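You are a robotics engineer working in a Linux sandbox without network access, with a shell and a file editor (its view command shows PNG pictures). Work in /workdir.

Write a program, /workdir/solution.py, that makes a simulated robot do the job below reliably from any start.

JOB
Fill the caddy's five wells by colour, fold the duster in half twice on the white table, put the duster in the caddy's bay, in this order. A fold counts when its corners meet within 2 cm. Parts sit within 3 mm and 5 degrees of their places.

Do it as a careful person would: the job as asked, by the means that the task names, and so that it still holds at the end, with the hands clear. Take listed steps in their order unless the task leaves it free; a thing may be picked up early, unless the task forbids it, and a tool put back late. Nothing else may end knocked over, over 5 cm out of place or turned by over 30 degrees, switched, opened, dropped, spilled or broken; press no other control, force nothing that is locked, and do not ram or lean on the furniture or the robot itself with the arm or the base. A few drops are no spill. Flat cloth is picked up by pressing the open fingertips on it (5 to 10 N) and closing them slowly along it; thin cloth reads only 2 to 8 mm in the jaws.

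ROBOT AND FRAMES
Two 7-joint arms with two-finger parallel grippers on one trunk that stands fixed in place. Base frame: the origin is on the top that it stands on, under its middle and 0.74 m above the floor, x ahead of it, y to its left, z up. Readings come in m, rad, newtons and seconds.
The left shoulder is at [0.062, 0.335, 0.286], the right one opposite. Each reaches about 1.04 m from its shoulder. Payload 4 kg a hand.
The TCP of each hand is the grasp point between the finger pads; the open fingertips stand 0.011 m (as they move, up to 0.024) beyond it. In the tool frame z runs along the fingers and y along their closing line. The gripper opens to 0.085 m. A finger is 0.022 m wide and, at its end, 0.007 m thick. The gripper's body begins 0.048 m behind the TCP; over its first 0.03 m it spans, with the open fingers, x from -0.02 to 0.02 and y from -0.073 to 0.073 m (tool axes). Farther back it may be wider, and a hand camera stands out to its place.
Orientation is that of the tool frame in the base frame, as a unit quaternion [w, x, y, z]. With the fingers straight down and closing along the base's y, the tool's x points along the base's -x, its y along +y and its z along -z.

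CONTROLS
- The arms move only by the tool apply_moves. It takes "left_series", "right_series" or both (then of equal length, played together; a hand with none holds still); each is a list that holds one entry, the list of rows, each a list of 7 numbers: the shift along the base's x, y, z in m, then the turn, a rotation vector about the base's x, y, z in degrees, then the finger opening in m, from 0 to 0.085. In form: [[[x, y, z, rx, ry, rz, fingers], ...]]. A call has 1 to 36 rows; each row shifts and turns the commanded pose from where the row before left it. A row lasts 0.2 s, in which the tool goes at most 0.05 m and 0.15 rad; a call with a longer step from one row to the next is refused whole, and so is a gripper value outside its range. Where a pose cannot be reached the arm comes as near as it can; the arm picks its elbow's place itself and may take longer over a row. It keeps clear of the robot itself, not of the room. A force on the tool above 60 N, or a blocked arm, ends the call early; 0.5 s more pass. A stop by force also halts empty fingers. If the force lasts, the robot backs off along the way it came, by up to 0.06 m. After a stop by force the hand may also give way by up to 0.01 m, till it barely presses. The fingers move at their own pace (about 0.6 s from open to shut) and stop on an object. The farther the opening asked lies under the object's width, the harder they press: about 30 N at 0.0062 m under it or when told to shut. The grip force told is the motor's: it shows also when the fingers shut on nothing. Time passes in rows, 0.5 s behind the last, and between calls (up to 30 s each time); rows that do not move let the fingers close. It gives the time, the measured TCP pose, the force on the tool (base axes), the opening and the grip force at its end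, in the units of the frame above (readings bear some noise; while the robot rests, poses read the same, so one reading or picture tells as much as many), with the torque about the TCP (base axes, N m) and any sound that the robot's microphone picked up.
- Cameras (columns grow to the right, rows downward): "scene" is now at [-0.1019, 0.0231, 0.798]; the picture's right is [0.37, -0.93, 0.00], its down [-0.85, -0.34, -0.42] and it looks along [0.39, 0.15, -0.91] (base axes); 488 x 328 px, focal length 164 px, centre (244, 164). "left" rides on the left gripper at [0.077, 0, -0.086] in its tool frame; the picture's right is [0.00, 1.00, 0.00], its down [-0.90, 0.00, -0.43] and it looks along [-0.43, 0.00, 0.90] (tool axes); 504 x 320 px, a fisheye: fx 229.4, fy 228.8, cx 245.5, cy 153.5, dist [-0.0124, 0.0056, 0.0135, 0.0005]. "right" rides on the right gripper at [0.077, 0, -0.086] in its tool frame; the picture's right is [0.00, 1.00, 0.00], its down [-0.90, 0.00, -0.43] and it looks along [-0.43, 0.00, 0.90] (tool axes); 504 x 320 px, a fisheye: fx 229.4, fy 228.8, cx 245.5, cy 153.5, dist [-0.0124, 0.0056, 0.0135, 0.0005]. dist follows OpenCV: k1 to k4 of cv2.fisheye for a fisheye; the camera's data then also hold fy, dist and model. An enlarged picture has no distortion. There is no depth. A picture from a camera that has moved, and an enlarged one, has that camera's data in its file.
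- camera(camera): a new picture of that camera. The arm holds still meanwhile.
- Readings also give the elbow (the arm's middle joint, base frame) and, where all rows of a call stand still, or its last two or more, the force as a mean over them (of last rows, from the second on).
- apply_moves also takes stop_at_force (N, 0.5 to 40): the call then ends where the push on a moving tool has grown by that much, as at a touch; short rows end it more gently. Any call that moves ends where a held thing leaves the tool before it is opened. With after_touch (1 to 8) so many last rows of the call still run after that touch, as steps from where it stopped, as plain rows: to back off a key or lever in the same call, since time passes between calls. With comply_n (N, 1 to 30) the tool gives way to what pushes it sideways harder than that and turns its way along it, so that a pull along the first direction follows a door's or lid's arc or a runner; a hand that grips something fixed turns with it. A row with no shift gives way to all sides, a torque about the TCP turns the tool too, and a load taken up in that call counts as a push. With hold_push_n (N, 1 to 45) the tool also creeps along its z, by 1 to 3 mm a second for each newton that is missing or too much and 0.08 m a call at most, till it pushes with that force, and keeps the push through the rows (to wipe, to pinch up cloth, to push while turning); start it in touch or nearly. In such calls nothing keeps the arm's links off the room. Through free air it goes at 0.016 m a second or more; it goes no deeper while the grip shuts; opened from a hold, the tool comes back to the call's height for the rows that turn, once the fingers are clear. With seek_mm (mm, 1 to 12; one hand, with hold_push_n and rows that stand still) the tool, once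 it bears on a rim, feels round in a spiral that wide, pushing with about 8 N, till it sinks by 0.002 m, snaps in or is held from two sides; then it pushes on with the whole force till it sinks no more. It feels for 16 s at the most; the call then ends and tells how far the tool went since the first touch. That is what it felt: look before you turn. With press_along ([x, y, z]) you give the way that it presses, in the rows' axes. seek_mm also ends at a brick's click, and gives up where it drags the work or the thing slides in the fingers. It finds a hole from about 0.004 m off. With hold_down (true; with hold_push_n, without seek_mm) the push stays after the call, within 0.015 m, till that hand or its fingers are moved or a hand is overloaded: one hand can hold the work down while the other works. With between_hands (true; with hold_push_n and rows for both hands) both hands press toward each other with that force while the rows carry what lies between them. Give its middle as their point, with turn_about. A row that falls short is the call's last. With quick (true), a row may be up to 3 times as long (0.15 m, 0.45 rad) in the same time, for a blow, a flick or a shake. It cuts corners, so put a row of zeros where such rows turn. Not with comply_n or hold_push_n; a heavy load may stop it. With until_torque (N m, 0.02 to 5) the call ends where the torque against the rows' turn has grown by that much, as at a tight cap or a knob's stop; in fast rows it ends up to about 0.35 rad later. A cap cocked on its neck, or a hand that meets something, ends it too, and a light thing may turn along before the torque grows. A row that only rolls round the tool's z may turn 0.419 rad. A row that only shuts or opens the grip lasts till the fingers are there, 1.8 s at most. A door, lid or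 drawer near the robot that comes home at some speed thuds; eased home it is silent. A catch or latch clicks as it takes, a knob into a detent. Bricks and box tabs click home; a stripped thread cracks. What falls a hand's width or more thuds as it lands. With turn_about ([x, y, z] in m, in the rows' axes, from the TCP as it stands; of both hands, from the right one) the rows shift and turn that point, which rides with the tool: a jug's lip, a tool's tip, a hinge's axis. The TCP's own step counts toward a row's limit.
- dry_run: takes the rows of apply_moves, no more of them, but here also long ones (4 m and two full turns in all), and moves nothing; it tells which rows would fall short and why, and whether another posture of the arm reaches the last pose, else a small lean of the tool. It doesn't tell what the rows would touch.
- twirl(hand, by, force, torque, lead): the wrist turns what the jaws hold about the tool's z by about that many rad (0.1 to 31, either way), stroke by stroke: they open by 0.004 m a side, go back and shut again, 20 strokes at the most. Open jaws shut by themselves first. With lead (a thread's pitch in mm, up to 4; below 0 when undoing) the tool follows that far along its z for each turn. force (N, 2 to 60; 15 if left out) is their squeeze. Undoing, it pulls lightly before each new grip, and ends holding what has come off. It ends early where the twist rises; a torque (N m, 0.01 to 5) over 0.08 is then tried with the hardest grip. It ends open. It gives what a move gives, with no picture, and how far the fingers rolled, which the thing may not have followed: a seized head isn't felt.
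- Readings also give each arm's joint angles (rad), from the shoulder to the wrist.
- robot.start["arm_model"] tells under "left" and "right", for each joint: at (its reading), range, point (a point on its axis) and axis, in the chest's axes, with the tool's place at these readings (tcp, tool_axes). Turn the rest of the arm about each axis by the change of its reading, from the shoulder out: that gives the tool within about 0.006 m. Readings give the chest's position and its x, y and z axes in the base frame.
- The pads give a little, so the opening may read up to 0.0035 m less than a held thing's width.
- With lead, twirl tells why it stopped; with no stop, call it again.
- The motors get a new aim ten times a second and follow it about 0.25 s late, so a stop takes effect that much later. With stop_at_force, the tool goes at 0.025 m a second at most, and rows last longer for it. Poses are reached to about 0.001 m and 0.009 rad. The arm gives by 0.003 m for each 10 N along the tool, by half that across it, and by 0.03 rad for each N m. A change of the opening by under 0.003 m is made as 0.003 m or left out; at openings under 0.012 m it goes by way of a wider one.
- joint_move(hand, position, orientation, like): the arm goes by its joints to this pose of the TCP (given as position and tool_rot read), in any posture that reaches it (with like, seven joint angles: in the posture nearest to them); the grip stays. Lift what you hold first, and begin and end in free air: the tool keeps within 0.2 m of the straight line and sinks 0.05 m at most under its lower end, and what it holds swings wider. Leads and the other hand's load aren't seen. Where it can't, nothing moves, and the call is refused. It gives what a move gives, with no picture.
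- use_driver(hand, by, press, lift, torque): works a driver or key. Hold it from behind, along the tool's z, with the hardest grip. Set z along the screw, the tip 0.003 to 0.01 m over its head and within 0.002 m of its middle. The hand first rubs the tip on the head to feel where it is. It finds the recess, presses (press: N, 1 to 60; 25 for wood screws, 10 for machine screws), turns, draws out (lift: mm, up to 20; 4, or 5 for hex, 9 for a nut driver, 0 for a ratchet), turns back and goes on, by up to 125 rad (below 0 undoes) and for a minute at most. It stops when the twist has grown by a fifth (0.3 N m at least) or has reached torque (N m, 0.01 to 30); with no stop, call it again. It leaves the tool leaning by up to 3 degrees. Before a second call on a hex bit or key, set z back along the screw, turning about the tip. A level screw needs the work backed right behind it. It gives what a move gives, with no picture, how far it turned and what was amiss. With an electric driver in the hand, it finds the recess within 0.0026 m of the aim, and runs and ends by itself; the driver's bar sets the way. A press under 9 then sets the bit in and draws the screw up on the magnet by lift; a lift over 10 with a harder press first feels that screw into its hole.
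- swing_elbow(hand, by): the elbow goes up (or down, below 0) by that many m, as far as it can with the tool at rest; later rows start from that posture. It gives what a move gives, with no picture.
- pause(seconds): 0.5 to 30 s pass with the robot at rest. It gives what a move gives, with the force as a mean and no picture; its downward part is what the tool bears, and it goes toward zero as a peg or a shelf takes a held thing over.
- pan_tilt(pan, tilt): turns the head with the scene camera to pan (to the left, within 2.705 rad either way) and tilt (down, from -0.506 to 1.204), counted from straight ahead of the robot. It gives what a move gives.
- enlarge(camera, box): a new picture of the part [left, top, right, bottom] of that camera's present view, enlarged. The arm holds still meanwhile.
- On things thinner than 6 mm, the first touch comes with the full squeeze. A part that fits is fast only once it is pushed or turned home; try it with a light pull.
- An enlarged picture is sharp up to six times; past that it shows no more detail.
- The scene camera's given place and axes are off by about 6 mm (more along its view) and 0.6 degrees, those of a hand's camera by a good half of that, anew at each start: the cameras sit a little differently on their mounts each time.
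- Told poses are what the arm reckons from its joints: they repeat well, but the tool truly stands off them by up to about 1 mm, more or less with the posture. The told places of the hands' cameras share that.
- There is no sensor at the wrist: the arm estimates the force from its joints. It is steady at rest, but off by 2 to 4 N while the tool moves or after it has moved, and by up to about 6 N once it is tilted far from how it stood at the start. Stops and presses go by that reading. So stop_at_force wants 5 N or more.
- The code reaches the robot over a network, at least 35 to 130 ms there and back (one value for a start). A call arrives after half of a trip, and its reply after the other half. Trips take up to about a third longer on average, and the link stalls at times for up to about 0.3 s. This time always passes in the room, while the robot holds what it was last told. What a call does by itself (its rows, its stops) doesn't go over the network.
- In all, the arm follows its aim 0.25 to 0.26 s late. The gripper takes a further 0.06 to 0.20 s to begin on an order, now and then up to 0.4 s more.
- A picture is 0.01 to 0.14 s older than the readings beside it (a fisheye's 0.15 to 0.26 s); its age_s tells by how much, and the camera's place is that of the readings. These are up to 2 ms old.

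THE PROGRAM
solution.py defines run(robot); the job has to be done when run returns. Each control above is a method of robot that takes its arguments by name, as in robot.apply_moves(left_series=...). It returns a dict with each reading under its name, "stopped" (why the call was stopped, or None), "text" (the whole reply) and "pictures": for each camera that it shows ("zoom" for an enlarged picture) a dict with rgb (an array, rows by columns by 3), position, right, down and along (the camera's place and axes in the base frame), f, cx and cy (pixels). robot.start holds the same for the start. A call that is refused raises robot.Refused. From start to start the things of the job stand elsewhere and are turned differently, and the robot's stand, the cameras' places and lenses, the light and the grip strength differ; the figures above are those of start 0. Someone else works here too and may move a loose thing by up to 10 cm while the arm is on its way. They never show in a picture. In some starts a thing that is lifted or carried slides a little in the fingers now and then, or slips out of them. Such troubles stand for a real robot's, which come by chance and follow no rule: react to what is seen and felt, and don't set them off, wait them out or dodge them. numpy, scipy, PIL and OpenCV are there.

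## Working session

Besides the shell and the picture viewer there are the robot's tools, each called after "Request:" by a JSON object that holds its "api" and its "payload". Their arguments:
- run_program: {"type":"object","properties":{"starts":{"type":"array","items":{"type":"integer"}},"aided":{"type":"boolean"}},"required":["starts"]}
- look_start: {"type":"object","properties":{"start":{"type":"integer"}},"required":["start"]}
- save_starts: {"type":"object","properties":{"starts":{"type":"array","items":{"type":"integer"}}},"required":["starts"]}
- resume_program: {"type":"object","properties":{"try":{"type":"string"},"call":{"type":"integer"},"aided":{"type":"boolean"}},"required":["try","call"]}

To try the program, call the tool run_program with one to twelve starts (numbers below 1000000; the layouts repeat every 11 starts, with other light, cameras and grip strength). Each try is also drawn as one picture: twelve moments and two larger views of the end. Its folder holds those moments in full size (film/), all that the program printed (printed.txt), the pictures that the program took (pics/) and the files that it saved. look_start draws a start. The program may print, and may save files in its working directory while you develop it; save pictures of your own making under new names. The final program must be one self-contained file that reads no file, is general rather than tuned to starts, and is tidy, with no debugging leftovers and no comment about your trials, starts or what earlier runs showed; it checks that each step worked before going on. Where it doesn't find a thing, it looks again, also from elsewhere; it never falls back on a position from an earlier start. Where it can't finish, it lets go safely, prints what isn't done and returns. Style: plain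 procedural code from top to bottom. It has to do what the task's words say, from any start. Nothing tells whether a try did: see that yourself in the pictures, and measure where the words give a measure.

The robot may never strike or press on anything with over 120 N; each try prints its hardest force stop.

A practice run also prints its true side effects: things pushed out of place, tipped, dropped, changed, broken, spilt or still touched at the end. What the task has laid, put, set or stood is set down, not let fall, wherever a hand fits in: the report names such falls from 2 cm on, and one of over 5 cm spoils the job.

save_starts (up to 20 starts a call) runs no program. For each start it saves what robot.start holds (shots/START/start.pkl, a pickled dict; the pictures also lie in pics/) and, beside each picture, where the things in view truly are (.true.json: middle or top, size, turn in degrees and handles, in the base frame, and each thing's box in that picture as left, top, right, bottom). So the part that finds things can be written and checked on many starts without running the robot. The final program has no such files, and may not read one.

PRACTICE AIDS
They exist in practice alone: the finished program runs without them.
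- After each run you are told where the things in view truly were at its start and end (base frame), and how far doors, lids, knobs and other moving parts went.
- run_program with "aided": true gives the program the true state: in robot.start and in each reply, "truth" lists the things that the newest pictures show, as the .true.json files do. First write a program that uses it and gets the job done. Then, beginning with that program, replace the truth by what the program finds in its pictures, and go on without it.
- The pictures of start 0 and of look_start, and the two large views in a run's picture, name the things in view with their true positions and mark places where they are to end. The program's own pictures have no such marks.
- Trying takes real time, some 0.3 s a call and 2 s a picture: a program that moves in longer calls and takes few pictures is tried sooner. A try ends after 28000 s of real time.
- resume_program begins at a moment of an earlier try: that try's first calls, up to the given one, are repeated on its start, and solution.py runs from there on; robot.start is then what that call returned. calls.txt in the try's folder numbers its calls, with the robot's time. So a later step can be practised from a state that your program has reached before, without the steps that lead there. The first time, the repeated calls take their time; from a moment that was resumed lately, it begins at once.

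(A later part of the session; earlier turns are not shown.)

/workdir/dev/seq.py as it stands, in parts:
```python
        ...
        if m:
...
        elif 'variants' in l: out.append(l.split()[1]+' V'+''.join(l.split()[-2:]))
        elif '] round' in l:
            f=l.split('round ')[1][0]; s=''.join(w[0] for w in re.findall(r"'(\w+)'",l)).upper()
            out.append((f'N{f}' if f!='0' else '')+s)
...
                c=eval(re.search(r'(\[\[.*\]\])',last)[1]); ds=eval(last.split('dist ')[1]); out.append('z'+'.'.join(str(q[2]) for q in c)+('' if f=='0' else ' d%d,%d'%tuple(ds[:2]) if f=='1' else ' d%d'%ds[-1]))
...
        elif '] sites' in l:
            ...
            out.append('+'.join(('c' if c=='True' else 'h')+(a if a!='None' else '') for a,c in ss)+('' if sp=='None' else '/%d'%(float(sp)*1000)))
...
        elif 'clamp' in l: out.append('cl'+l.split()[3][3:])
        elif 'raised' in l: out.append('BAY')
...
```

Request:
{"api": "run_program", "payload": {"starts": [12,13,14,15,16,17,18,19,20,21,22,23], "aided": true}}

```text
start 12: the program ran to its end; ended at 1386 s after 767 calls; force stops 0; side effects: none; picture: runs/072_start12/film.png
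truly, at the start (base frame, m): glue stick middle [0.164, -0.013, 0.046], turned -62.0 degrees; oil bottle middle [0.273, -0.199, 0.044], turned -73.0 degrees; nozzle tube middle [0.386, 0.027, 0.031], turned 91.0 degrees; paste bottle middle [0.239, -0.145, 0.035], turned 139.0 degrees; grease pot middle [0.345, -0.156, 0.025], turned 98.0 degrees; duster middle [0.313, 0.157, 0.023], its own corners [[0.365, 0.163, 0.001], [0.3, 0.26, 0.001], [0.365, 0.178, 0.041], [0.243, 0.056, 0.001]], 20% lying open; white table top [0.14, 0.2, 0.0], turned -90.0 degrees; caddy's bay top [0.323, 0.525, 0.004], turned -90.0 degrees; care caddy middle [0.29, 0.525, 0.011], turned 90.0 degrees
truly, at the end (base frame, m): grease pot middle [0.183, 0.615, 0.029], turned -113.0 degrees; duster middle [0.31, 0.016, 0.005], its own corners [[0.166, 0.109, 0.002], [0.408, 0.084, 0.003], [0.45, -0.15, 0.004], [0.172, -0.095, 0.008]], 76% lying open; white table top [0.14, 0.2, 0.0], turned -90.0 degrees; caddy's bay top [0.32, 0.529, 0.004], turned -91.0 degrees; care caddy middle [0.287, 0.53, 0.011], turned 89.0 degrees
Not done: practice time is up

start 13: the program ran to its end; ended at 1375 s after 739 calls; force stops 0; side effects: none; picture: runs/072_start13/film.png
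truly, at the start (base frame, m): glue stick middle [0.101, 0.189, 0.046], turned -61.0 degrees; oil bottle middle [0.393, -0.032, 0.044], turned 77.0 degrees; nozzle tube middle [0.083, 0.021, 0.031], turned 101.0 degrees; paste bottle middle [0.193, 0.009, 0.035], turned 27.0 degrees; grease pot middle [0.304, 0.18, 0.025], turned 8.0 degrees; duster middle [0.121, -0.193, 0.019], its own corners [[0.087, -0.216, 0.001], [0.179, -0.256, 0.001], [0.076, -0.241, 0.001], [0.1, -0.056, 0.001]], 21% lying open; white table top [0.26, -0.25, 0.0], turned 90.0 degrees; caddy's bay top [0.078, -0.575, 0.004], turned 90.0 degrees; leaflet middle [0.429, -0.343, 0.133], turned -80.0 degrees; care caddy middle [0.11, -0.575, 0.011], turned -90.0 degrees
truly, at the end (base frame, m): glue stick middle [0.215, -0.488, 0.05], turned -86.0 degrees; oil bottle middle [0.214, -0.531, 0.048], turned -10.0 degrees; nozzle tube middle [0.214, -0.573, 0.035], turned -1.0 degrees; paste bottle middle [0.214, -0.612, 0.039], turned 3.0 degrees; grease pot middle [0.214, -0.659, 0.029], turned 3.0 degrees; duster middle [0.301, 0.054, 0.013], its own corners [[0.335, 0.145, 0.001], [0.329, -0.01, 0.003], [0.345, 0.131, 0.027], [0.285, 0.208, 0.024]], 35% lying open; white table top [0.26, -0.25, 0.0], turned 90.0 degrees; caddy's bay top [0.078, -0.575, 0.004], turned 90.0 degrees; care caddy middle [0.11, -0.575, 0.011], turned -90.0 degrees; leaflet middle [0.429, -0.343, 0.133], turned -80.0 degrees
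Not done: practice time is up

start 14: the program ran to its end; ended at 1368 s after 729 calls; force stops 0; side effects: none; picture: runs/072_start14/film.png
truly, at the start (base frame, m): glue stick middle [0.175, -0.187, 0.046], turned -120.0 degrees; oil bottle middle [0.348, -0.262, 0.044], turned -55.0 degrees; nozzle tube middle [0.2, -0.097, 0.031], turned 152.0 degrees; paste bottle middle [0.142, -0.119, 0.035], turned 180.0 degrees; grease pot middle [0.17, -0.031, 0.025], turned -135.0 degrees; duster middle [0.239, 0.192, 0.022], its own corners [[0.286, 0.185, 0.001], [0.235, 0.277, 0.001], [0.283, 0.231, 0.066], [0.191, 0.05, 0.001]], 20% lying open; white table top [0.09, 0.2, 0.0], turned -90.0 degrees; caddy's bay top [0.273, 0.525, 0.004], turned -90.0 degrees; care caddy middle [0.24, 0.525, 0.011], turned 90.0 degrees
truly, at the end (base frame, m): glue stick middle [0.138, 0.436, 0.05], turned 34.0 degrees; grease pot middle [0.137, 0.606, 0.029], turned 29.0 degrees; duster middle [0.261, 0.001, 0.005], its own corners [[0.418, -0.13, 0.013], [0.413, 0.129, 0.001], [0.116, 0.163, 0.001], [0.134, -0.119, 0.011]], 86% lying open; white table top [0.09, 0.2, 0.0], turned -90.0 degrees; caddy's bay top [0.274, 0.524, 0.004], turned -90.0 degrees; care caddy middle [0.242, 0.524, 0.011], turned 90.0 degrees
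Not done: practice time is up

start 15: the program ran to its end; ended at 346 s after 325 calls; force stops 0; side effects: none; picture: runs/072_start15/film.png
truly, at the start (base frame, m): glue stick middle [0.225, -0.04, 0.046], turned -166.0 degrees; oil bottle middle [0.364, 0.069, 0.044], turned -101.0 degrees; nozzle tube middle [0.066, -0.2, 0.031], turned 100.0 degrees; paste bottle middle [0.392, -0.232, 0.035], turned -137.0 degrees; grease pot middle [0.186, 0.043, 0.025], turned 23.0 degrees; duster middle [0.295, 0.25, 0.021], its own corners [[0.33, 0.265, 0.001], [0.254, 0.355, 0.001], [0.351, 0.279, 0.001], [0.233, 0.133, 0.001]], 24% lying open; white table top [0.14, 0.25, 0.0], turned -90.0 degrees; caddy's bay top [0.323, 0.575, 0.004], turned -90.0 degrees; care caddy middle [0.29, 0.575, 0.011], turned 90.0 degrees
truly, at the end (base frame, m): paste bottle middle [0.189, 0.609, 0.039], turned -60.0 degrees; grease pot middle [0.186, 0.043, 0.025], turned 23.0 degrees; duster middle [0.295, 0.25, 0.021], its own corners [[0.33, 0.265, 0.001], [0.254, 0.355, 0.001], [0.351, 0.279, 0.001], [0.233, 0.133, 0.001]], 24% lying open; white table top [0.14, 0.25, 0.0], turned -90.0 degrees
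Not done: the grease pot did not get into its well

start 16: the program ran to its end; ended at 1395 s after 790 calls; force stops 0; side effects: none; picture: runs/072_start16/film.png
truly, at the start (base frame, m): glue stick middle [0.399, -0.113, 0.046], turned 24.0 degrees; oil bottle middle [0.136, -0.067, 0.044], turned 113.0 degrees; nozzle tube middle [0.057, -0.186, 0.031], turned -156.0 degrees; paste bottle middle [0.291, -0.051, 0.035], turned 125.0 degrees; grease pot middle [0.36, -0.196, 0.025], turned 2.0 degrees; duster middle [0.194, 0.183, 0.02], its own corners [[0.241, 0.183, 0.001], [0.206, 0.267, 0.001], [0.252, 0.182, 0.009], [0.159, 0.054, 0.001]], 22% lying open; white table top [0.09, 0.2, 0.0], turned -90.0 degrees; caddy's bay top [0.273, 0.525, 0.004], turned -90.0 degrees; care caddy middle [0.24, 0.525, 0.011], turned 90.0 degrees
truly, at the end (base frame, m): grease pot middle [0.136, 0.611, 0.029], turned 151.0 degrees; duster middle [0.213, -0.037, 0.008], its own corners [[0.115, 0.118, 0.004], [0.105, -0.108, 0.002], [0.276, -0.087, 0.004], [0.35, 0.01, 0.012]], 65% lying open; white table top [0.09, 0.2, 0.0], turned -90.0 degrees; caddy's bay top [0.273, 0.527, 0.004], turned -90.0 degrees; care caddy middle [0.24, 0.527, 0.011], turned 90.0 degrees
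Not done: practice time is up

start 17: the program ran to its end; ended at 1576 s after 918 calls; force stops 0; side effects: none; picture: runs/072_start17/film.png
truly, at the start (base frame, m): glue stick middle [0.192, -0.19, 0.046], turned -105.0 degrees; oil bottle middle [0.142, -0.022, 0.044], turned 65.0 degrees; nozzle tube middle [0.192, -0.247, 0.031], turned 102.0 degrees; paste bottle middle [0.303, -0.017, 0.035], turned 100.0 degrees; grease pot middle [0.247, -0.221, 0.025], turned -171.0 degrees; duster middle [0.189, 0.199, 0.027], its own corners [[0.253, 0.183, 0.004], [0.197, 0.267, 0.001], [0.245, 0.222, 0.059], [0.17, 0.071, 0.001]], 21% lying open; white table top [0.09, 0.2, 0.0], turned -90.0 degrees; caddy's bay top [0.273, 0.525, 0.004], turned -90.0 degrees; care caddy middle [0.24, 0.525, 0.011], turned 90.0 degrees
truly, at the end (base frame, m): glue stick middle [0.135, 0.44, 0.05], turned 48.0 degrees; oil bottle middle [0.133, 0.483, 0.048], turned -124.0 degrees; nozzle tube middle [0.133, 0.524, 0.035], turned 13.0 degrees; paste bottle middle [0.134, 0.565, 0.039], turned -3.0 degrees; grease pot middle [0.134, 0.611, 0.029], turned -11.0 degrees; duster middle [0.254, -0.007, 0.003], its own corners [[0.105, 0.111, 0.001], [0.091, -0.132, 0.008], [0.398, -0.174, 0.001], [0.397, 0.126, 0.009]], 93% lying open; white table top [0.09, 0.2, 0.0], turned -90.0 degrees; caddy's bay top [0.272, 0.526, 0.004], turned -90.0 degrees; care caddy middle [0.239, 0.526, 0.011], turned 90.0 degrees
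Not done: practice time is up

start 18: the program ran to its end; ended at 344 s after 288 calls; force stops 0; side effects: none; picture: runs/072_start18/film.png
truly, at the start (base frame, m): glue stick middle [0.264, -0.217, 0.046], turned 178.0 degrees; oil bottle middle [0.276, -0.042, 0.044], turned 107.0 degrees; nozzle tube middle [0.12, -0.145, 0.031], turned 101.0 degrees; paste bottle middle [0.344, -0.031, 0.035], turned 20.0 degrees; grease pot middle [0.243, -0.106, 0.025], turned -117.0 degrees; duster middle [0.244, 0.222, 0.019], its own corners [[0.285, 0.235, 0.001], [0.192, 0.279, 0.001], [0.274, 0.278, 0.025], [0.281, 0.085, 0.001]], 21% lying open; white table top [0.09, 0.2, 0.0], turned -90.0 degrees; caddy's bay top [0.273, 0.525, 0.004], turned -90.0 degrees; care caddy middle [0.24, 0.525, 0.011], turned 90.0 degrees
truly, at the end (base frame, m): glue stick middle [0.33, 0.4, 0.013], turned -90.0 degrees; oil bottle middle [0.276, -0.042, 0.044], turned 107.0 degrees; nozzle tube middle [0.12, -0.145, 0.031], turned 101.0 degrees; paste bottle middle [0.344, -0.031, 0.035], turned 20.0 degrees; grease pot middle [0.243, -0.106, 0.025], turned -117.0 degrees; duster middle [0.244, 0.222, 0.019], its own corners [[0.285, 0.235, 0.001], [0.192, 0.279, 0.001], [0.274, 0.278, 0.025], [0.281, 0.085, 0.001]], 21% lying open; white table top [0.09, 0.2, 0.0], turned -90.0 degrees; caddy's bay top [0.273, 0.525, 0.004], turned -90.0 degrees; care caddy middle [0.24, 0.525, 0.011], turned 90.0 degrees
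Not done: the glue stick did not get into its well

start 19: the program ran to its end; ended at 1426 s after 734 calls; force stops 0; side effects: none; picture: runs/072_start19/film.png
truly, at the start (base frame, m): glue stick middle [0.052, 0.071, 0.046], turned -71.0 degrees; oil bottle middle [0.038, -0.105, 0.044], turned -138.0 degrees; nozzle tube middle [0.018, 0.173, 0.031], turned 85.0 degrees; paste bottle middle [0.144, 0.093, 0.035], turned 139.0 degrees; grease pot middle [0.166, 0.221, 0.025], turned -125.0 degrees; duster middle [0.181, -0.198, 0.018], its own corners [[0.146, -0.193, 0.001], [0.191, -0.289, 0.001], [0.112, -0.189, 0.016], [0.256, -0.068, 0.001]], 21% lying open; white table top [0.26, -0.25, 0.0], turned 90.0 degrees; caddy's bay top [0.078, -0.575, 0.004], turned 90.0 degrees; leaflet middle [0.414, -0.447, 0.133], turned -83.0 degrees; care caddy middle [0.11, -0.575, 0.011], turned -90.0 degrees
truly, at the end (base frame, m): glue stick middle [0.216, -0.487, 0.05], turned 138.0 degrees; oil bottle middle [0.215, -0.53, 0.048], turned 124.0 degrees; nozzle tube middle [0.216, -0.571, 0.035], turned 33.0 degrees; paste bottle middle [0.216, -0.613, 0.039], turned 121.0 degrees; grease pot middle [0.216, -0.658, 0.029], turned -146.0 degrees; duster middle [0.404, 0.092, 0.011], its own corners [[0.37, 0.105, 0.001], [0.421, -0.069, 0.004], [0.401, 0.104, 0.006], [0.398, 0.309, 0.001]], 62% lying open; white table top [0.26, -0.25, 0.0], turned 90.0 degrees; caddy's bay top [0.078, -0.575, 0.004], turned 90.0 degrees; leaflet middle [0.414, -0.447, 0.133], turned -83.0 degrees; care caddy middle [0.11, -0.575, 0.011], turned -90.0 degrees
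Not done: practice time is up

start 20: the program ran to its end; ended at 1515 s after 883 calls; force stops 0; side effects: none; picture: runs/072_start20/film.png
truly, at the start (base frame, m): glue stick middle [0.407, 0.006, 0.046], turned 58.0 degrees; oil bottle middle [0.279, 0.029, 0.044], turned 135.0 degrees; nozzle tube middle [0.089, 0.097, 0.031], turned -44.0 degrees; paste bottle middle [0.116, -0.143, 0.035], turned -83.0 degrees; grease pot middle [0.224, -0.139, 0.025], turned -49.0 degrees; duster middle [0.305, 0.26, 0.019], its own corners [[0.35, 0.271, 0.001], [0.277, 0.361, 0.001], [0.365, 0.286, 0.018], [0.252, 0.136, 0.001]], 22% lying open; white table top [0.14, 0.3, 0.0], turned -90.0 degrees; caddy's bay top [0.323, 0.625, 0.004], turned -90.0 degrees; care caddy middle [0.29, 0.625, 0.011], turned 90.0 degrees
truly, at the end (base frame, m): grease pot middle [0.186, 0.716, 0.029], turned 111.0 degrees; duster middle [0.316, 0.002, 0.004], its own corners [[0.388, 0.161, 0.001], [0.378, 0.149, 0.001], [0.385, -0.161, 0.004], [0.383, -0.148, 0.016]], 50% lying open; white table top [0.14, 0.3, 0.0], turned -90.0 degrees; caddy's bay top [0.322, 0.63, 0.004], turned -91.0 degrees; care caddy middle [0.289, 0.63, 0.011], turned 89.0 degrees; leaflet middle [-0.057, 0.617, 0.133], turned 103.0 degrees
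Not done: practice time is up

start 21: the simulator could not run this start; take another

start 22: the program ran to its end; ended at 1424 s after 804 calls; force stops 0; side effects: none; picture: runs/072_start22/film.png
truly, at the start (base frame, m): glue stick middle [0.2, -0.156, 0.046], turned 148.0 degrees; oil bottle middle [0.321, -0.166, 0.044], turned 172.0 degrees; nozzle tube middle [0.341, 0.064, 0.031], turned -173.0 degrees; paste bottle middle [0.297, 0.059, 0.035], turned 175.0 degrees; grease pot middle [0.155, -0.233, 0.025], turned 61.0 degrees; duster middle [0.21, 0.152, 0.023], its own corners [[0.247, 0.157, 0.001], [0.182, 0.23, 0.001], [0.243, 0.175, 0.001], [0.152, 0.025, 0.001]], 18% lying open; white table top [0.09, 0.2, 0.0], turned -90.0 degrees; caddy's bay top [0.273, 0.525, 0.004], turned -90.0 degrees; care caddy middle [0.24, 0.525, 0.011], turned 90.0 degrees
truly, at the end (base frame, m): grease pot middle [0.138, 0.607, 0.029], turned 131.0 degrees; duster middle [0.226, -0.017, 0.005], its own corners [[0.208, -0.148, 0.001], [0.363, -0.17, 0.008], [0.366, 0.126, 0.016], [0.125, 0.082, 0.002]], 79% lying open; white table top [0.09, 0.2, 0.0], turned -90.0 degrees; caddy's bay top [0.274, 0.524, 0.004], turned -90.0 degrees; care caddy middle [0.241, 0.524, 0.011], turned 90.0 degrees
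Not done: practice time is up

start 23: the program ran to its end; ended at 1370 s after 777 calls; force stops 0; side effects: none; picture: runs/072_start23/film.png
truly, at the start (base frame, m): glue stick middle [0.164, -0.013, 0.046], turned -62.0 degrees; oil bottle middle [0.273, -0.199, 0.044], turned -73.0 degrees; nozzle tube middle [0.386, 0.027, 0.031], turned 91.0 degrees; paste bottle middle [0.239, -0.145, 0.035], turned 139.0 degrees; grease pot middle [0.345, -0.156, 0.025], turned 98.0 degrees; duster middle [0.313, 0.157, 0.023], its own corners [[0.365, 0.163, 0.001], [0.3, 0.26, 0.001], [0.365, 0.178, 0.041], [0.243, 0.056, 0.001]], 20% lying open; white table top [0.14, 0.2, 0.0], turned -90.0 degrees; caddy's bay top [0.323, 0.525, 0.004], turned -90.0 degrees; care caddy middle [0.29, 0.525, 0.011], turned 90.0 degrees
truly, at the end (base frame, m): grease pot middle [0.185, 0.609, 0.029], turned 143.0 degrees; duster middle [0.291, -0.031, 0.008], its own corners [[0.209, -0.114, 0.001], [0.185, 0.055, 0.001], [0.432, 0.048, 0.001], [0.397, -0.057, 0.004]], 62% lying open; white table top [0.14, 0.2, 0.0], turned -90.0 degrees; caddy's bay top [0.323, 0.525, 0.004], turned -90.0 degrees; care caddy middle [0.29, 0.525, 0.011], turned 90.0 degrees
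Not done: practice time is up
```

```bash
cd /workdir; python3 - <<'E'
s=open('dev/seq.py').read()
s=s.replace("""re.findall(r'\\], -?\\d+, (\\w+), (\\w+), -?\\d+\\)',l)""","""re.findall(r"\\], -?\\d+, '?(\\w+)'?, (\\w+), -?\\d+\\)",l)""")
s=s.replace("elif 'clamp' in l:","elif '] fold ' in l: out.append('FOLD'+l.split()[-1])\n        elif '] unwind' in l: out.append('UW')\n        elif '] slide' in l: out.append('SLIDE')\n        elif 'clamp' in l:")
s=s.replace("""if m: out.append(f"| {m[1]}:{m[2]}")""","""if m:
            out.append(f"| {m[1]}:{m[2]}"); last=l""")
s=s.replace("""out.append((f'N{f}' if f!='0' else '')+s)""","""out.append((f'N{f}' if f!='0' else '')+s)
            if f!='0' or len(s)==4:
                c=eval(re.search(r'(\\[\\[.*\\]\\])',last)[1]); ds=eval(last.split('dist ')[1]); out.append('z'+'.'.join(str(q[2]) for q in c)+('' if f=='0' else ' d%d,%d'%tuple(ds[:2]) if f=='1' else ' d%d'%ds[-1]))
        elif 'in bay' in l: out.append('INBAY d%d'%eval(last.split('dist ')[1])[-1])""")
open('dev/seq.py','w').write(s)
E
python3 dev/seq.py 072
```

```text
072_start12 232s] V00 | 1:0.2 ce P29 | 2:0.39 hr+cr/120 P32,23 | 3:0.44 c0+c0/198 P32,49 UW | 4:0.88 FFFR z1.2.1.25 | 5:0.91 FFFF z1.2.1.24 P20,29 | 6:0.93 FFFF z1.2.1.1 P23 | 7:0.94 FFFF z1.2.1.1 FOLD1 P29,29 UW | 8:0.51 N1RF z5.1.2.4 d10,22 P32 | 9:0.51 N1RF z3.1.2.3 d10,22 FOLD2 P49,23 | 10:0.5 N1RR z4.1.1.3 d17,21 P32 | 11:0.49 N1RR z4.1.2.4 d16,21 FOLD2 P68,108 LAIDX | 12:0.31 c P40 | 13:0.3 ce P79 | 14:0.44 hr+cr/150 P23,29 | 15:0.68 c0+c0/190 P29,29 | 16:0.92 HFFF z1.1.6.1 c0+c0/190 P29,29 | 17:0.89 HFFF z1.1.5.1 c0+c0/184 P29,92 | 18:0.94 FHFH z1.1.6.1 c0+h0/164 P29,29 | 19:0.75 c P23 | 20:0.58 cr+hr/150 P29,36 | 21:0.66 h45+c45/119 P16,20 | 22:0.65 cr+hr/150 P29,32 | 23:0.7 hr+cr/150 P23,29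 UW | 24:0.68 cr+hr/150 P29,29 | 25:0.76 1386s] wall 2563 cpu 37

072_start13 242s] V200 | 1:0.21 ce P36 PARK | 2:0.43 cr+hr/150 P40,61 | 3:0.32 ce P40 | 4:0.69 c20+h0/156 P80,32 | 5:0.75 c20+c20/197 P76,23 PARK PARK | 6:0.91 HHHF z1.1.1.4 h0+c20/154 | 7:0.91 HHHF z1.1.1.4 c20+h0/150 P23,23 | 8:0.71 h0+c20/168 P84,23 | 9:0.82 FHR c20+c20/153 P61,27 | 10:0.79 c P23 | 11:0.52 hr+cr/150 UW | 12:0.52 cr+hr/150 P27,71 | 13:0.72 c20+c0/176 P21,27 | 14:0.75 cr+hr/150 P23,23 | 15:0.81 FFHH z1.2.1.2 c20+c20/187 P23,27 | 16:0.89 HHFF z1.1.1.3 c20+h0/156 P23,27 | 17:0.79 c20+c20/191 P23,32 PARK PARK | 18:0.91 HFF c20+c20/175 P27,23 | 19:0.79 c P21 | 20:0.38 cr+hr/150 P63,13 P57 | 21:0.41 h0+c0/120 P23,84 STOP(drop) LAIDX PARK | 22:0.35 1375s] wall 2520 cpu 60

072_start14 236s] V01 | 1:0.2 ce P35 | 2:0.55 cr+hr/150 P38,24 | 3:0.52 hr+cr/120 P32,10 P24 UW | 4:0.64 c0+h0/132 P24,24 UW | 5:0.72 cr+hr/150 P24,38 | 6:0.63 c0+c0/188 P24,24 | 7:0.85 FF c0+c0/188 P21,28 | 8:0.86 RF c0+h0/140 P28,24 | 9:0.74 c0+c0/184 P32,80 | 10:0.88 FHF c0+h0/136 P28,80 | 11:0.73 c P32 | 12:0.54 h0+c0/202 P18,101 STOP(drop) | 13:0.67 c0+c0/190 P28,24 | 14:0.89 HFFR z7.1.1.9 c0+c0/192 P21,28 | 15:0.93 RFFF z1.3.1.12 | 16:0.97 RFFF z3.4.1.18 | 17:0.96 RFFF z2.4.1.18 P24 | 18:0.97 RFFF z3.4.1.15 P7 | 19:0.96 RFFF z2.4.1.15 c0+c0/190 P21,24 | 20:0.88 FRFH z2.1.1.1 h20+c0/116 P46,28 UW | 21:0.72 c0+c0/182 P24,24 | 22:0.86 1368s] wall 2466 cpu 43

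072_start15 STOP(drop) STOP(?) 346s] wall 363 cpu 11

072_start16 STOP(?) 234s] V00 | 1:0.22 ce P40 | 2:0.27 c P40 | 3:0.43 cr+hr/150 P31,37 | 4:0.38 hr+cr/120 P37,37 | 5:0.38 hr+cr/120 P19,25 | 6:0.57 hr+cr/150 P25,40 LAIDX UW | 7:0.39 hr+cr/150 P71,19 UW | 8:0.33 ce P31 | 9:0.32 ce P28 | 10:0.34 cr+hr/150 P31,37 UW | 11:0.56 hr+cr/150 P25,31 UW | 12:0.66 cr+hr/150 P31,28 | 13:0.73 h0+c45/118 | 14:0.73 h45+c0/118 | 15:0.73 h20+c45/117 | 16:0.73 h45+c20/117 | 17:0.73 h45+c45/123 | 18:0.73 hr+cr/150 P43,28 UW | 19:0.7 c0+h0/136 P28,28 | 20:0.74 c0+c45/134 P28,25 | 21:0.73 ce P28 | 22:0.44 cr+hr/150 P31,28 UW | 23:0.68 c0+h0/138 | 24:0.68 c20+h0/136 | 25:0.68 c0+h45/142 | 26:0.68 c45+h0/142 | 27:0.68 c20+h45/139 | 28:0.68 c45+h45/147 | 29:0.68 cr+hr/150 P25,25 UW | 30:0.65 1394s] wall 2726 cpu 43

072_start17 STOP(?) STOP(drop) STOP(drop) 419s] V200 | 1:0.21 ce P86 | 2:0.32 c P29 | 3:0.62 c20+c20/191 P32,25 | 4:0.85 FHFR z1.1.10.1 h0+c20/122 P29,25 UW | 5:0.73 c20+c20/181 P25,29 | 6:0.94 FFHF z1.5.1.1 c20+c0/194 P25,25 | 7:0.96 FFFF z1.5.1.14 P22,32 | 8:0.98 FFFF z1.5.1.10 FOLD1 P29,25 | 9:0.49 N1FF z1.1.3.11 d13,15 FOLD2 P29,61 | 10:0.49 N1RF z1.1.3.11 d11,16 P29 | 11:0.48 N1HF z1.1.2.11 d12,16 FOLD2 P65,108 LAIDX | 12:0.27 N2 z3.2.1.15 d24 FOLD3 P108 BAY | 13:0.24 INBAY d215 c P25 | 14:0.5 cr+hr/150 P29,25 | 15:0.63 c20+c20/175 P36,65 | 16:0.82 FF h0+c20/160 | 17:0.82 FF h0+c0/160 | 18:0.82 FF h0+c45/168 | 19:0.82 FF h20+c20/159 | 20:0.82 FF h45+c20/163 | 21:0.82 FF h20+c0/156 | 22:0.82 FF h45+c0/164 P25,29 UW | 23:0.88 FFF c20+c20/189 P36,25 UW | 24:0.82 HFF c20+c20/185 P79,58 UW | 25:0.95 FFFF z5.8.1.22 P25,29 | 26:0.96 FRFF z4.8.1.9 | 27:0.98 FFF c20+c20/191 P14,61 | 28:0.93 1576s] wall 2693 cpu 48

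072_start18 STOP(drop) 344s] wall 282 cpu 13

072_start19 PARK 287s] V201 | 1:0.21 ce P38 | 2:0.31 ce P32 | 3:0.31 ce P24 | 4:0.46 ce P28 | 5:0.32 hr+cr/150 P63,28 | 6:0.77 h0+c20/144 P18,56 STOP(drop) LAIDX | 7:0.79 h0+c20/136 P28,24 | 8:0.71 cr+hr/150 P24,21 PARK | 9:0.6 h0+c20/132 P24,24 UW | 10:0.62 c P32 | 11:0.42 hr+cr/150 P24,21 | 12:0.75 h0+c20/126 P24,21 | 13:0.71 c20+h0/156 P24,24 PARK | 14:0.88 HFF h0+c20/136 P28,0 P24 LAIDX PARK | 15:0.69 cr+hr/150 | 16:0.69 hr+cr/150 P24,24 | 17:0.57 hr+cr/150 P59,24 | 18:0.5 ce P24 | 19:0.38 c P24 | 20:0.4 ce P28 | 21:0.62 1426s] wall 2735 cpu 50

072_start20 STOP(drop) STOP(drop) 374s] V00 | 1:0.22 ce P36 | 2:0.36 h0+h0/172 P39,45 | 3:0.51 c P21 | 4:0.4 cr+hr/150 P36,21 | 5:0.49 c P24 | 6:0.44 c0+h0/200 P24,33 UW | 7:0.37 c0+c0/192 P24,81 | 8:0.94 RFFF z1.1.1.1 STOP(drop) | 9:0.97 FFFF z1.1.1.1 P12,33 | 10:0.98 FFFF z1.1.1.1 FOLD1 P24,27 | 11:0.51 N1FH z1.1.3.1 d7,8 FOLD2 P33,84 | 12:0.27 N2 z5.2.1.4 d15 FOLD3 P45 BAY | 13:0.25 c P33 | 14:0.31 ce P60 | 15:0.33 ce P45 | 16:0.38 ce P57 | 17:0.43 ce P27 | 18:0.41 c0+h0/140 P33,24 | 19:0.81 c0+c0/172 P27,33 LAIDX STOP(drop) | 20:0.92 FFFH z9.3.1.13 c0+c0/188 P27,27 | 21:0.91 FFFH z11.1.1.12 c0+c0/182 P27,27 | 22:0.93 FFFH z9.1.1.13 c0+c0/188 P27,33 | 23:0.93 FFFR z8.5.1.13 | 24:0.96 FFFF z9.2.1.13 P15,27 | 25:0.97 FFFF z8.2.1.13 FOLD1 P24,24 | 26:0.5 1515s] wall 2839 cpu 42

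072_start22 STOP(drop) 291s] V01 | 1:0.18 ce P31 | 2:0.41 hr+cr/120 P29,24 | 3:0.59 c0+c0/196 P31,29 STOP(drop) | 4:0.85 FFF c0+c0/190 P29,29 | 5:0.89 FFF c0+c0/192 P29,29 | 6:0.9 FFF c0+c0/192 P29,29 | 7:0.89 FFF c0+c0/196 P29,29 | 8:0.9 FFF c0+c0/194 P29,24 | 9:0.89 FFF c0+c0/194 P29,29 | 10:0.89 FFF ce P19 | 11:0.89 FFF c0+c0/192 P29,29 | 12:0.82 c0+c0/190 P29,29 | 13:0.84 FF c0+c0/202 P29,29 | 14:0.8 ce P19 | 15:0.37 h0+c0/198 P29,24 | 16:0.64 c0+c0/188 P24,29 | 17:0.9 HFFH z1.2.19.1 c0+c0/190 P29,24 | 18:0.89 FFF c0+c0/190 P24,29 | 19:0.84 FFF c0+c0/190 P29,24 | 20:0.81 c P24 | 21:0.65 cr+hr/150 P29,53 UW | 22:0.63 h45+h45/151 P24,29 UW | 23:0.83 h0+c0/140 P29,29 | 24:0.79 1424s] wall 2489 cpu 40

072_start23 234s] V201 | 1:0.2 ce P39 | 2:0.35 ce P31 | 3:0.47 hr+cr/150 P29,60 | 4:0.7 c20+h0/146 P23,29 | 5:0.88 FHF h0+c20/152 | 6:0.88 FHF h20+c20/151 | 7:0.88 FHF h0+c45/158 P29,16 STOP(drop) LAIDX | 8:0.4 ce P31 | 9:0.58 c20+h0/150 P29,29 | 10:0.71 hr+cr/150 P21,36 | 11:0.75 cr+hr/150 P29,21 | 12:0.84 HHHR z1.1.3.1 hr+cr/150 P23,29 | 13:0.74 h0+h0/233 P29,0 P52 UW | 14:0.65 c20+h0/134 P31,0 P31 | 15:0.72 c P31 | 16:0.47 hr+cr/150 P0,16 P36 | 17:0.32 ce P31 | 18:0.35 cr+hr/120 P29,13 P31 | 19:0.59 hr+cr/150 P60,31 | 20:0.46 ce P57 | 21:0.37 ce P52 | 22:0.41 ce P60 | 23:0.41 ce P23 | 24:0.5 h0+c0/122 P23,29 | 25:0.62 1369s] wall 2720 cpu 38
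```

```bash
cd /workdir; grep -v survey runs/072_start15/log.txt | tail -40 | cut -c1-220; echo; grep -v survey runs/072_start18/log.txt | tail -60 | cut -c1-200
```

```text
[220 260s] close blue 0.8954 [0.1869 0.0434 0.    ] [0. 0. 1.]
[224 264s] between 0.8153 [-0.0031  0.0068]
[224 264s] grip False 0.0612 [-0.0002 -0.      0.0009]
[226 266s] plan blue well left
[231 268s] close blue 0.8955 [0.1868 0.0435 0.    ] [0. 0. 1.]
[235 273s] between 0.8139 [-0.0028  0.0066]
[235 273s] grip False 0.0612 [0.0002 0.0004 0.0005]
[237 275s] plan blue well left
[242 277s] close blue 0.8952 [0.1866 0.0435 0.    ] [0. 0. 1.]
[246 282s] between 0.8083 [-0.0031  0.0071]
[246 282s] grip False 0.0612 [ 0.0001 -0.0001  0.0005]
[248 284s] plan blue well left
[253 286s] close blue 0.8942 [0.187  0.0437 0.    ] [0. 0. 1.]
[257 290s] between 0.8104 [-0.0031  0.0065]
[257 290s] grip False 0.0612 [ 0.0003  0.0009 -0.0001]
[259 293s] plan blue well left
[264 295s] close blue 0.8928 [0.1871 0.0436 0.    ] [0. 0. 1.]
[268 300s] between 0.8115 [-0.0033  0.0069]
[268 300s] grip False 0.0612 [ 0.0002 -0.     -0.0002]
[270 302s] plan blue well left
[275 304s] close blue 0.8948 [0.1867 0.0434 0.    ] [0. 0. 1.]
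[279 308s] between 0.8081 [-0.003  0.007]
[279 308s] grip False 0.0612 [0.0003 0.0001 0.0005]
[281 310s] plan blue well left
[286 312s] close blue 0.8955 [0.187  0.0434 0.    ] [0. 0. 1.]
[290 317s] between 0.8113 [-0.0033  0.0069]
[290 317s] grip False 0.0612 [-0.0006  0.0004  0.0006]
[292 319s] plan blue well left
[297 321s] close blue 0.8962 [0.1871 0.0438 0.    ] [0. 0. 1.]
[301 326s] between 0.8069 [-0.0039  0.0065]
[301 326s] grip False 0.0612 [ 0.0003  0.0001 -0.0001]
[303 328s] plan blue well left
[308 330s] close blue 0.8941 [0.1875 0.0437 0.    ] [0. 0. 1.]
[312 335s] between 0.8035 [-0.0042  0.0071]
[312 335s] grip False 0.0612 [ 0.0003  0.0004 -0.0004]
[314 337s] plan blue well left
[319 339s] close blue 0.8955 [0.1872 0.0436 0.    ] [0. 0. 1.]
[323 344s] between 0.8094 [-0.0033  0.0071]
[323 344s] grip False 0.0612 [-0.0006 -0.0004  0.0003]
[325 346s] END wall 363.0855 cpu 11.2624

[9 20s] leaflet [-0.13  0.26 -8.  ] 0.7054 [-0.1481  0.2708 -1.7033] 0.3794
[9 20s] table 0.4225 False
[10 20s] wells {'purple': array([0.132 , 0.4393]), 'yellow': array([0.1323, 0.4808]), 'green': array([0.131 , 0.5243]), 'red': array([0.1313, 0.5643]), 'blue': array([0.1305, 0.6123])}
[22 36s] wells {'purple': array([0.1348, 0.4374]), 'yellow': array([0.1351, 0.4813]), 'green': array([0.1352, 0.5243]), 'red': array([0.1355, 0.5653]), 'blue': array([0.1357, 0.6126])} [-0.0004  0.001
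[27 43s] landmark left purple 0.0 None
[28 43s] landmark left yellow 0.8965 [ 0.2777 -0.0416  0.    ]
[29 43s] landmark left green 0.9652 [ 0.1182 -0.1462  0.    ]
[30 43s] landmark left red 0.9269 [ 0.3475 -0.0305  0.    ]
[31 43s] landmark left blue 0.9542 [ 0.2442 -0.1069  0.    ]
[31 43s] elbow left [0.1267 0.1626 0.6662] [0.2271, 0.1878, 0.6451]
[35 51s] landmark scene yellow 0.9038 [ 0.2616 -0.0442  0.    ]
[36 51s] landmark scene green 0.948 [ 0.1059 -0.1468  0.    ]
[37 51s] landmark scene red 0.9304 [ 0.3296 -0.0337  0.    ]
[38 51s] landmark scene blue 0.9293 [ 0.2289 -0.1085  0.    ]
[38 51s] mount scene [-0.0007 -0.0026 -0.0093 -0.0128  0.0031  0.0015]
[42 57s] landmark right yellow 0.9011 [ 0.2711 -0.0419  0.    ]
[43 57s] landmark right green 0.9332 [ 0.1187 -0.1447  0.    ]
[44 57s] landmark right red 0.7915 [ 0.3383 -0.0301  0.    ]
[45 57s] landmark right blue 0.959 [ 0.2397 -0.1053  0.    ]
[45 57s] mount right [ 0.0041  0.0001 -0.0129  0.0004  0.0003 -0.011 ]
[45 57s] leaflet [-0.13  0.26 -8.  ] 0.7125 [-0.1428  0.2747 -2.0727] 0.3698
[45 57s] table 0.4425 False
[45 57s] plan purple well left
[52 69s] close purple 0.8697 [ 0.2667 -0.217   0.    ] [0. 0. 1.]
[56 75s] between 0.8041 [-0.0037  0.0006]
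[58 78s] grip True 0.0244 [0.0006 0.     0.    ]
[61 87s] STOP apply_moves stopped in row 32 (left hand): the held thing left the tool; the commanded pose is now the measured one
[62 88s] slipped purple [ 0.2419  0.4301  0.1409 68.4379 30.0345 -0.4731  0.    ]
[75 101s] fallen purple ([np.float64(0.3156996560862615), np.float64(0.39292322879089053), np.float64(0.0125), np.float64(-0.6252358645993343), 90], np.float64(0.9357409167289734)) [np.float64(0.31569
[75 101s] plan purple None None
[92 120s] fallen purple ([np.float64(0.3156245218999351), np.float64(0.3918874325647383), np.float64(0.0125), np.float64(-0.41619947709829275), 90], np.float64(0.9407420444488526)) [np.float64(0.31562
[92 120s] plan purple None None
[109 139s] fallen purple ([np.float64(0.3156063955531607), np.float64(0.3919522228519878), np.float64(0.0125), np.float64(-0.45370965626053017), 90], np.float64(0.9412361669540406)) [np.float64(0.3156
[109 139s] plan purple None None
[126 158s] fallen purple ([np.float64(0.31571255143061555), np.float64(0.39195585031767805), np.float64(0.0125), np.float64(-0.3284942034972646), 90], np.float64(0.9431144285202027)) [np.float64(0.315
[126 158s] plan purple None None
[143 176s] fallen purple ([np.float64(0.3152801164345564), np.float64(0.39195598354016203), np.float64(0.0125), np.float64(-0.39716744293822803), 90], np.float64(0.9438436913490296)) [np.float64(0.315
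[143 176s] plan purple None None
[160 195s] fallen purple ([np.float64(0.31552036936199135), np.float64(0.3920552180261631), np.float64(0.0125), np.float64(-0.5513008958926063), 90], np.float64(0.9437051105499268)) [np.float64(0.3155
[160 195s] plan purple None None
[177 214s] fallen purple ([np.float64(0.3154780804801811), np.float64(0.3919438574250395), np.float64(0.0125), np.float64(-0.07029787221683897), 90], np.float64(0.9405486273765564)) [np.float64(0.3154
[177 214s] plan purple None None
[194 233s] fallen purple ([np.float64(0.31537625993926915), np.float64(0.39187817979414513), np.float64(0.0125), np.float64(-0.6533699424075872), 90], np.float64(0.9429379391670227)) [np.float64(0.315
[194 233s] plan purple None None
[211 252s] fallen purple ([np.float64(0.31558039309730285), np.float64(0.39183184253282993), np.float64(0.0125), np.float64(-0.5996853523816087), 90], np.float64(0.944087176322937)) [np.float64(0.3155
[211 252s] plan purple None None
[228 271s] fallen purple ([np.float64(0.3154032455489922), np.float64(0.3919613510535836), np.float64(0.0125), np.float64(-0.2362701946940705), 90], np.float64(0.9437781858444214)) [np.float64(0.31540
[228 271s] plan purple None None
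[247 291s] fallen purple ([np.float64(0.3156292696617225), np.float64(0.3919475008727539), np.float64(0.0125), np.float64(-0.01530390172674783), 90], np.float64(0.9422694730758667)) [np.float64(0.3156
[247 291s] plan purple None None
[264 311s] fallen purple ([np.float64(0.31552212316345324), np.float64(0.40071018549537407), np.float64(0.0125), np.float64(-0.2336372058224322), 90], np.float64(0.8975262331962586)) [  0.3153   0.401
[264 311s] plan purple None None
[281 332s] fallen purple ([np.float64(0.31542031407975657), np.float64(0.40150586729579363), np.float64(0.0125), np.float64(-0.6929287374453311), 90], np.float64(0.9012586760520935)) [  0.3154   0.401
[281 332s] plan purple None None
[288 344s] END wall 282.996 cpu 13.0818
```

```bash
cd /workdir; sed -n '/^def view/,/^def /p;/^def survey(/,/^def /p;/^def note_parts/,/^def /p;/^def find_part/,/^def /p' src/c_see.py src/e_find.py; python3 dev/tw.py 6 072_start22:3-20 072_start12:15-20; 
```

```text
def view(hand, target, distance, slant, turns):
    """Brings the hand's camera to look at target, slant off the vertical, from the first turn that fits."""
    outward = heading(np.asarray(target[:2]) - S["shoulder"][hand][:2])
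    for turn in turns:
        pose = make_pose((0, 0), 0, outward + turn, slant - 18.0)
        eye = target + distance * at(toward(pose[3]) * np.sin(np.radians(slant)), np.cos(np.radians(slant)))
        pose[:3] = eye - axes_of(pose) @ [0.077, 0, -0.086]
        pose = wound(hand, pose)
        if fits(hand, pose, obstacles(), gap=0.02):
            park(other(hand))
            if travel(hand, pose):
                rest()
                return True
    return False


# ---------------------------------------------------------------- finding the parts and their wells

# A part's shape is a stack of sections (top, lower radius, upper radius, paint), in mm. A label
# covers only one side of its section. grip is the height at which the part is taken.
PLAIN, LABEL, PAINTED = 0, 1, 2
PARTS = (
    dict(name="glue stick", colour="purple", radius=0.0125, height=0.092, grip=0.054,
         shape=((33, 12.2, 12.2, PAINTED), (54, 12.2, 12.2, LABEL), (62, 12.2, 12.2, PAINTED), (92, 12.5, 12.5, PLAIN))),
    dict(name="oil bottle", colour="yellow", radius=0.014, height=0.088, grip=0.047,
         shape=((25, 13.8, 13.8, PAINTED), (47, 13.8, 13.8, LABEL), (54, 14, 14, PAINTED), (59, 14, 10, PAINTED),
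                (69, 7, 7, PLAIN), (88, 2.7, 2.7, PLAIN))),
    dict(name="nozzle tube", colour="green", radius=0.011, height=0.062, grip=0.049,
         shape=((27, 10.4, 10.4, PAINTED), (44, 10.4, 10.4, LABEL), (47, 10.4, 10.4, PAINTED), (61.5, 11, 11, PAINTED))),
    dict(name="paste bottle", colour="red", radius=0.012, height=0.070, grip=0.047,
         shape=((25, 12, 12, PAINTED), (47, 12, 12, LABEL), (53, 12, 12, PAINTED), (56, 12, 10, PAINTED), (70, 9, 9, PLAIN))),
    dict(name="grease pot", colour="blue", radius=0.0185, height=0.050, grip=0.046,
         shape=((15, 17.8, 17.8, PAINTED), (31, 17.8, 17.8, LABEL), (49.5, 18.5, 18.5, PAINTED))),
)
WELL_TOP, WELL_FLOOR = 0.022, 0.004
BAY = np.array([0.206, 0.2])
CIRCLE = toward(np.arange(0, 360, 10)).T


def rim_likeness(pic, part, places):
def find_part(pic, part, middle, reach):
    """The best match of the part, standing or lying, near middle: (score, foot, axis)."""
    colour = part["colour"]
    seen = ndimage.binary_closing(colour_map(pic, colour) > 0.5, iterations=2)
    _, _, stats, centres = cv2.connectedComponentsWithStats(seen.astype(np.uint8))
    best = (0.0, None, None)
    for index in 1 + np.argsort(-stats[1:, cv2.CC_STAT_AREA])[:12]:
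        xy = on_level(pic, centres[index], middle_of(part))[:2]
        full = max(cv2.contourArea(outline) for outline, _ in outlines(pic, part, at(xy, 0), UP))
        ruled_out = any(np.linalg.norm(xy - place) < 0.022 for place in [S["wells"][colour]] + S["ruled out"])
        if ruled_out or np.linalg.norm(xy - middle[:2]) > reach or not 0.15 < stats[index, cv2.CC_STAT_AREA] / (full + 1) < 5:
            continue
        level = ground(xy)
        xy, score = climb(lambda u: overlap(pic, part, at(u, level), UP), xy, [0.004, 0.004])
        best = max(best, (score, at(xy, level), UP), key=lambda match: match[0])
        if score < 0.8:
            u, score = fit_lying([pic], part, on_level(pic, centres[index], level + part["radius"]))
            best = max(best, (score - 0.08, *placed(part, u[:3], u[3], 90)), key=lambda match: match[0])
    return best


def note_parts(pic, middle, reach, but=None):
def note_parts(pic, middle, reach, but=None):
    """Notes the loose parts that the picture shows."""
    for part in PARTS:
        if part["colour"] not in S["filled"] and part["colour"] != but:
            score, foot, axis = find_part(pic, part, middle, reach)
            trace("survey", pic["camera"], part["colour"], score, foot, axis)
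            if score > (0.6 if part["colour"] in S["loose"] else 0.42):
                S["loose"][part["colour"]] = foot, axis


def survey(wanted):
def survey(wanted):
    """Looks where the loose parts and the duster are, from more places until the wanted ones are found."""
    def found():
        return all(part["colour"] in S["loose"] or part["colour"] in S["filled"] for part in wanted)

    middle = np.array([0.22, 0.0])
    for aside in (False, True):
        if aside:
            park(*HANDS)
        pic = look("scene", [[x, y, 0] for x in (-0.04, 0.52) for y in (-0.36, 0.36)])
        note_heap(pic)
        note_parts(pic, middle, 0.4)
        if found():
            return
    places = [(0.13, 0.0), bay_frame()[0], (0.3, 0.25), (0.3, -0.25), (0.4, 0.0), (0.0, 0.15), (0.0, -0.15)]
    for hand in (S["near"], other(S["near"])):
        for place in places:
            if view(hand, at(place, 0), 0.33, 25, (0, 40, -40, 80, -80, 120, -120)):
                note_parts(look(hand), np.array(place), 0.3)
                if found():
                    break
        park(hand)
        if found():
            return


def study_fallen(part):
```

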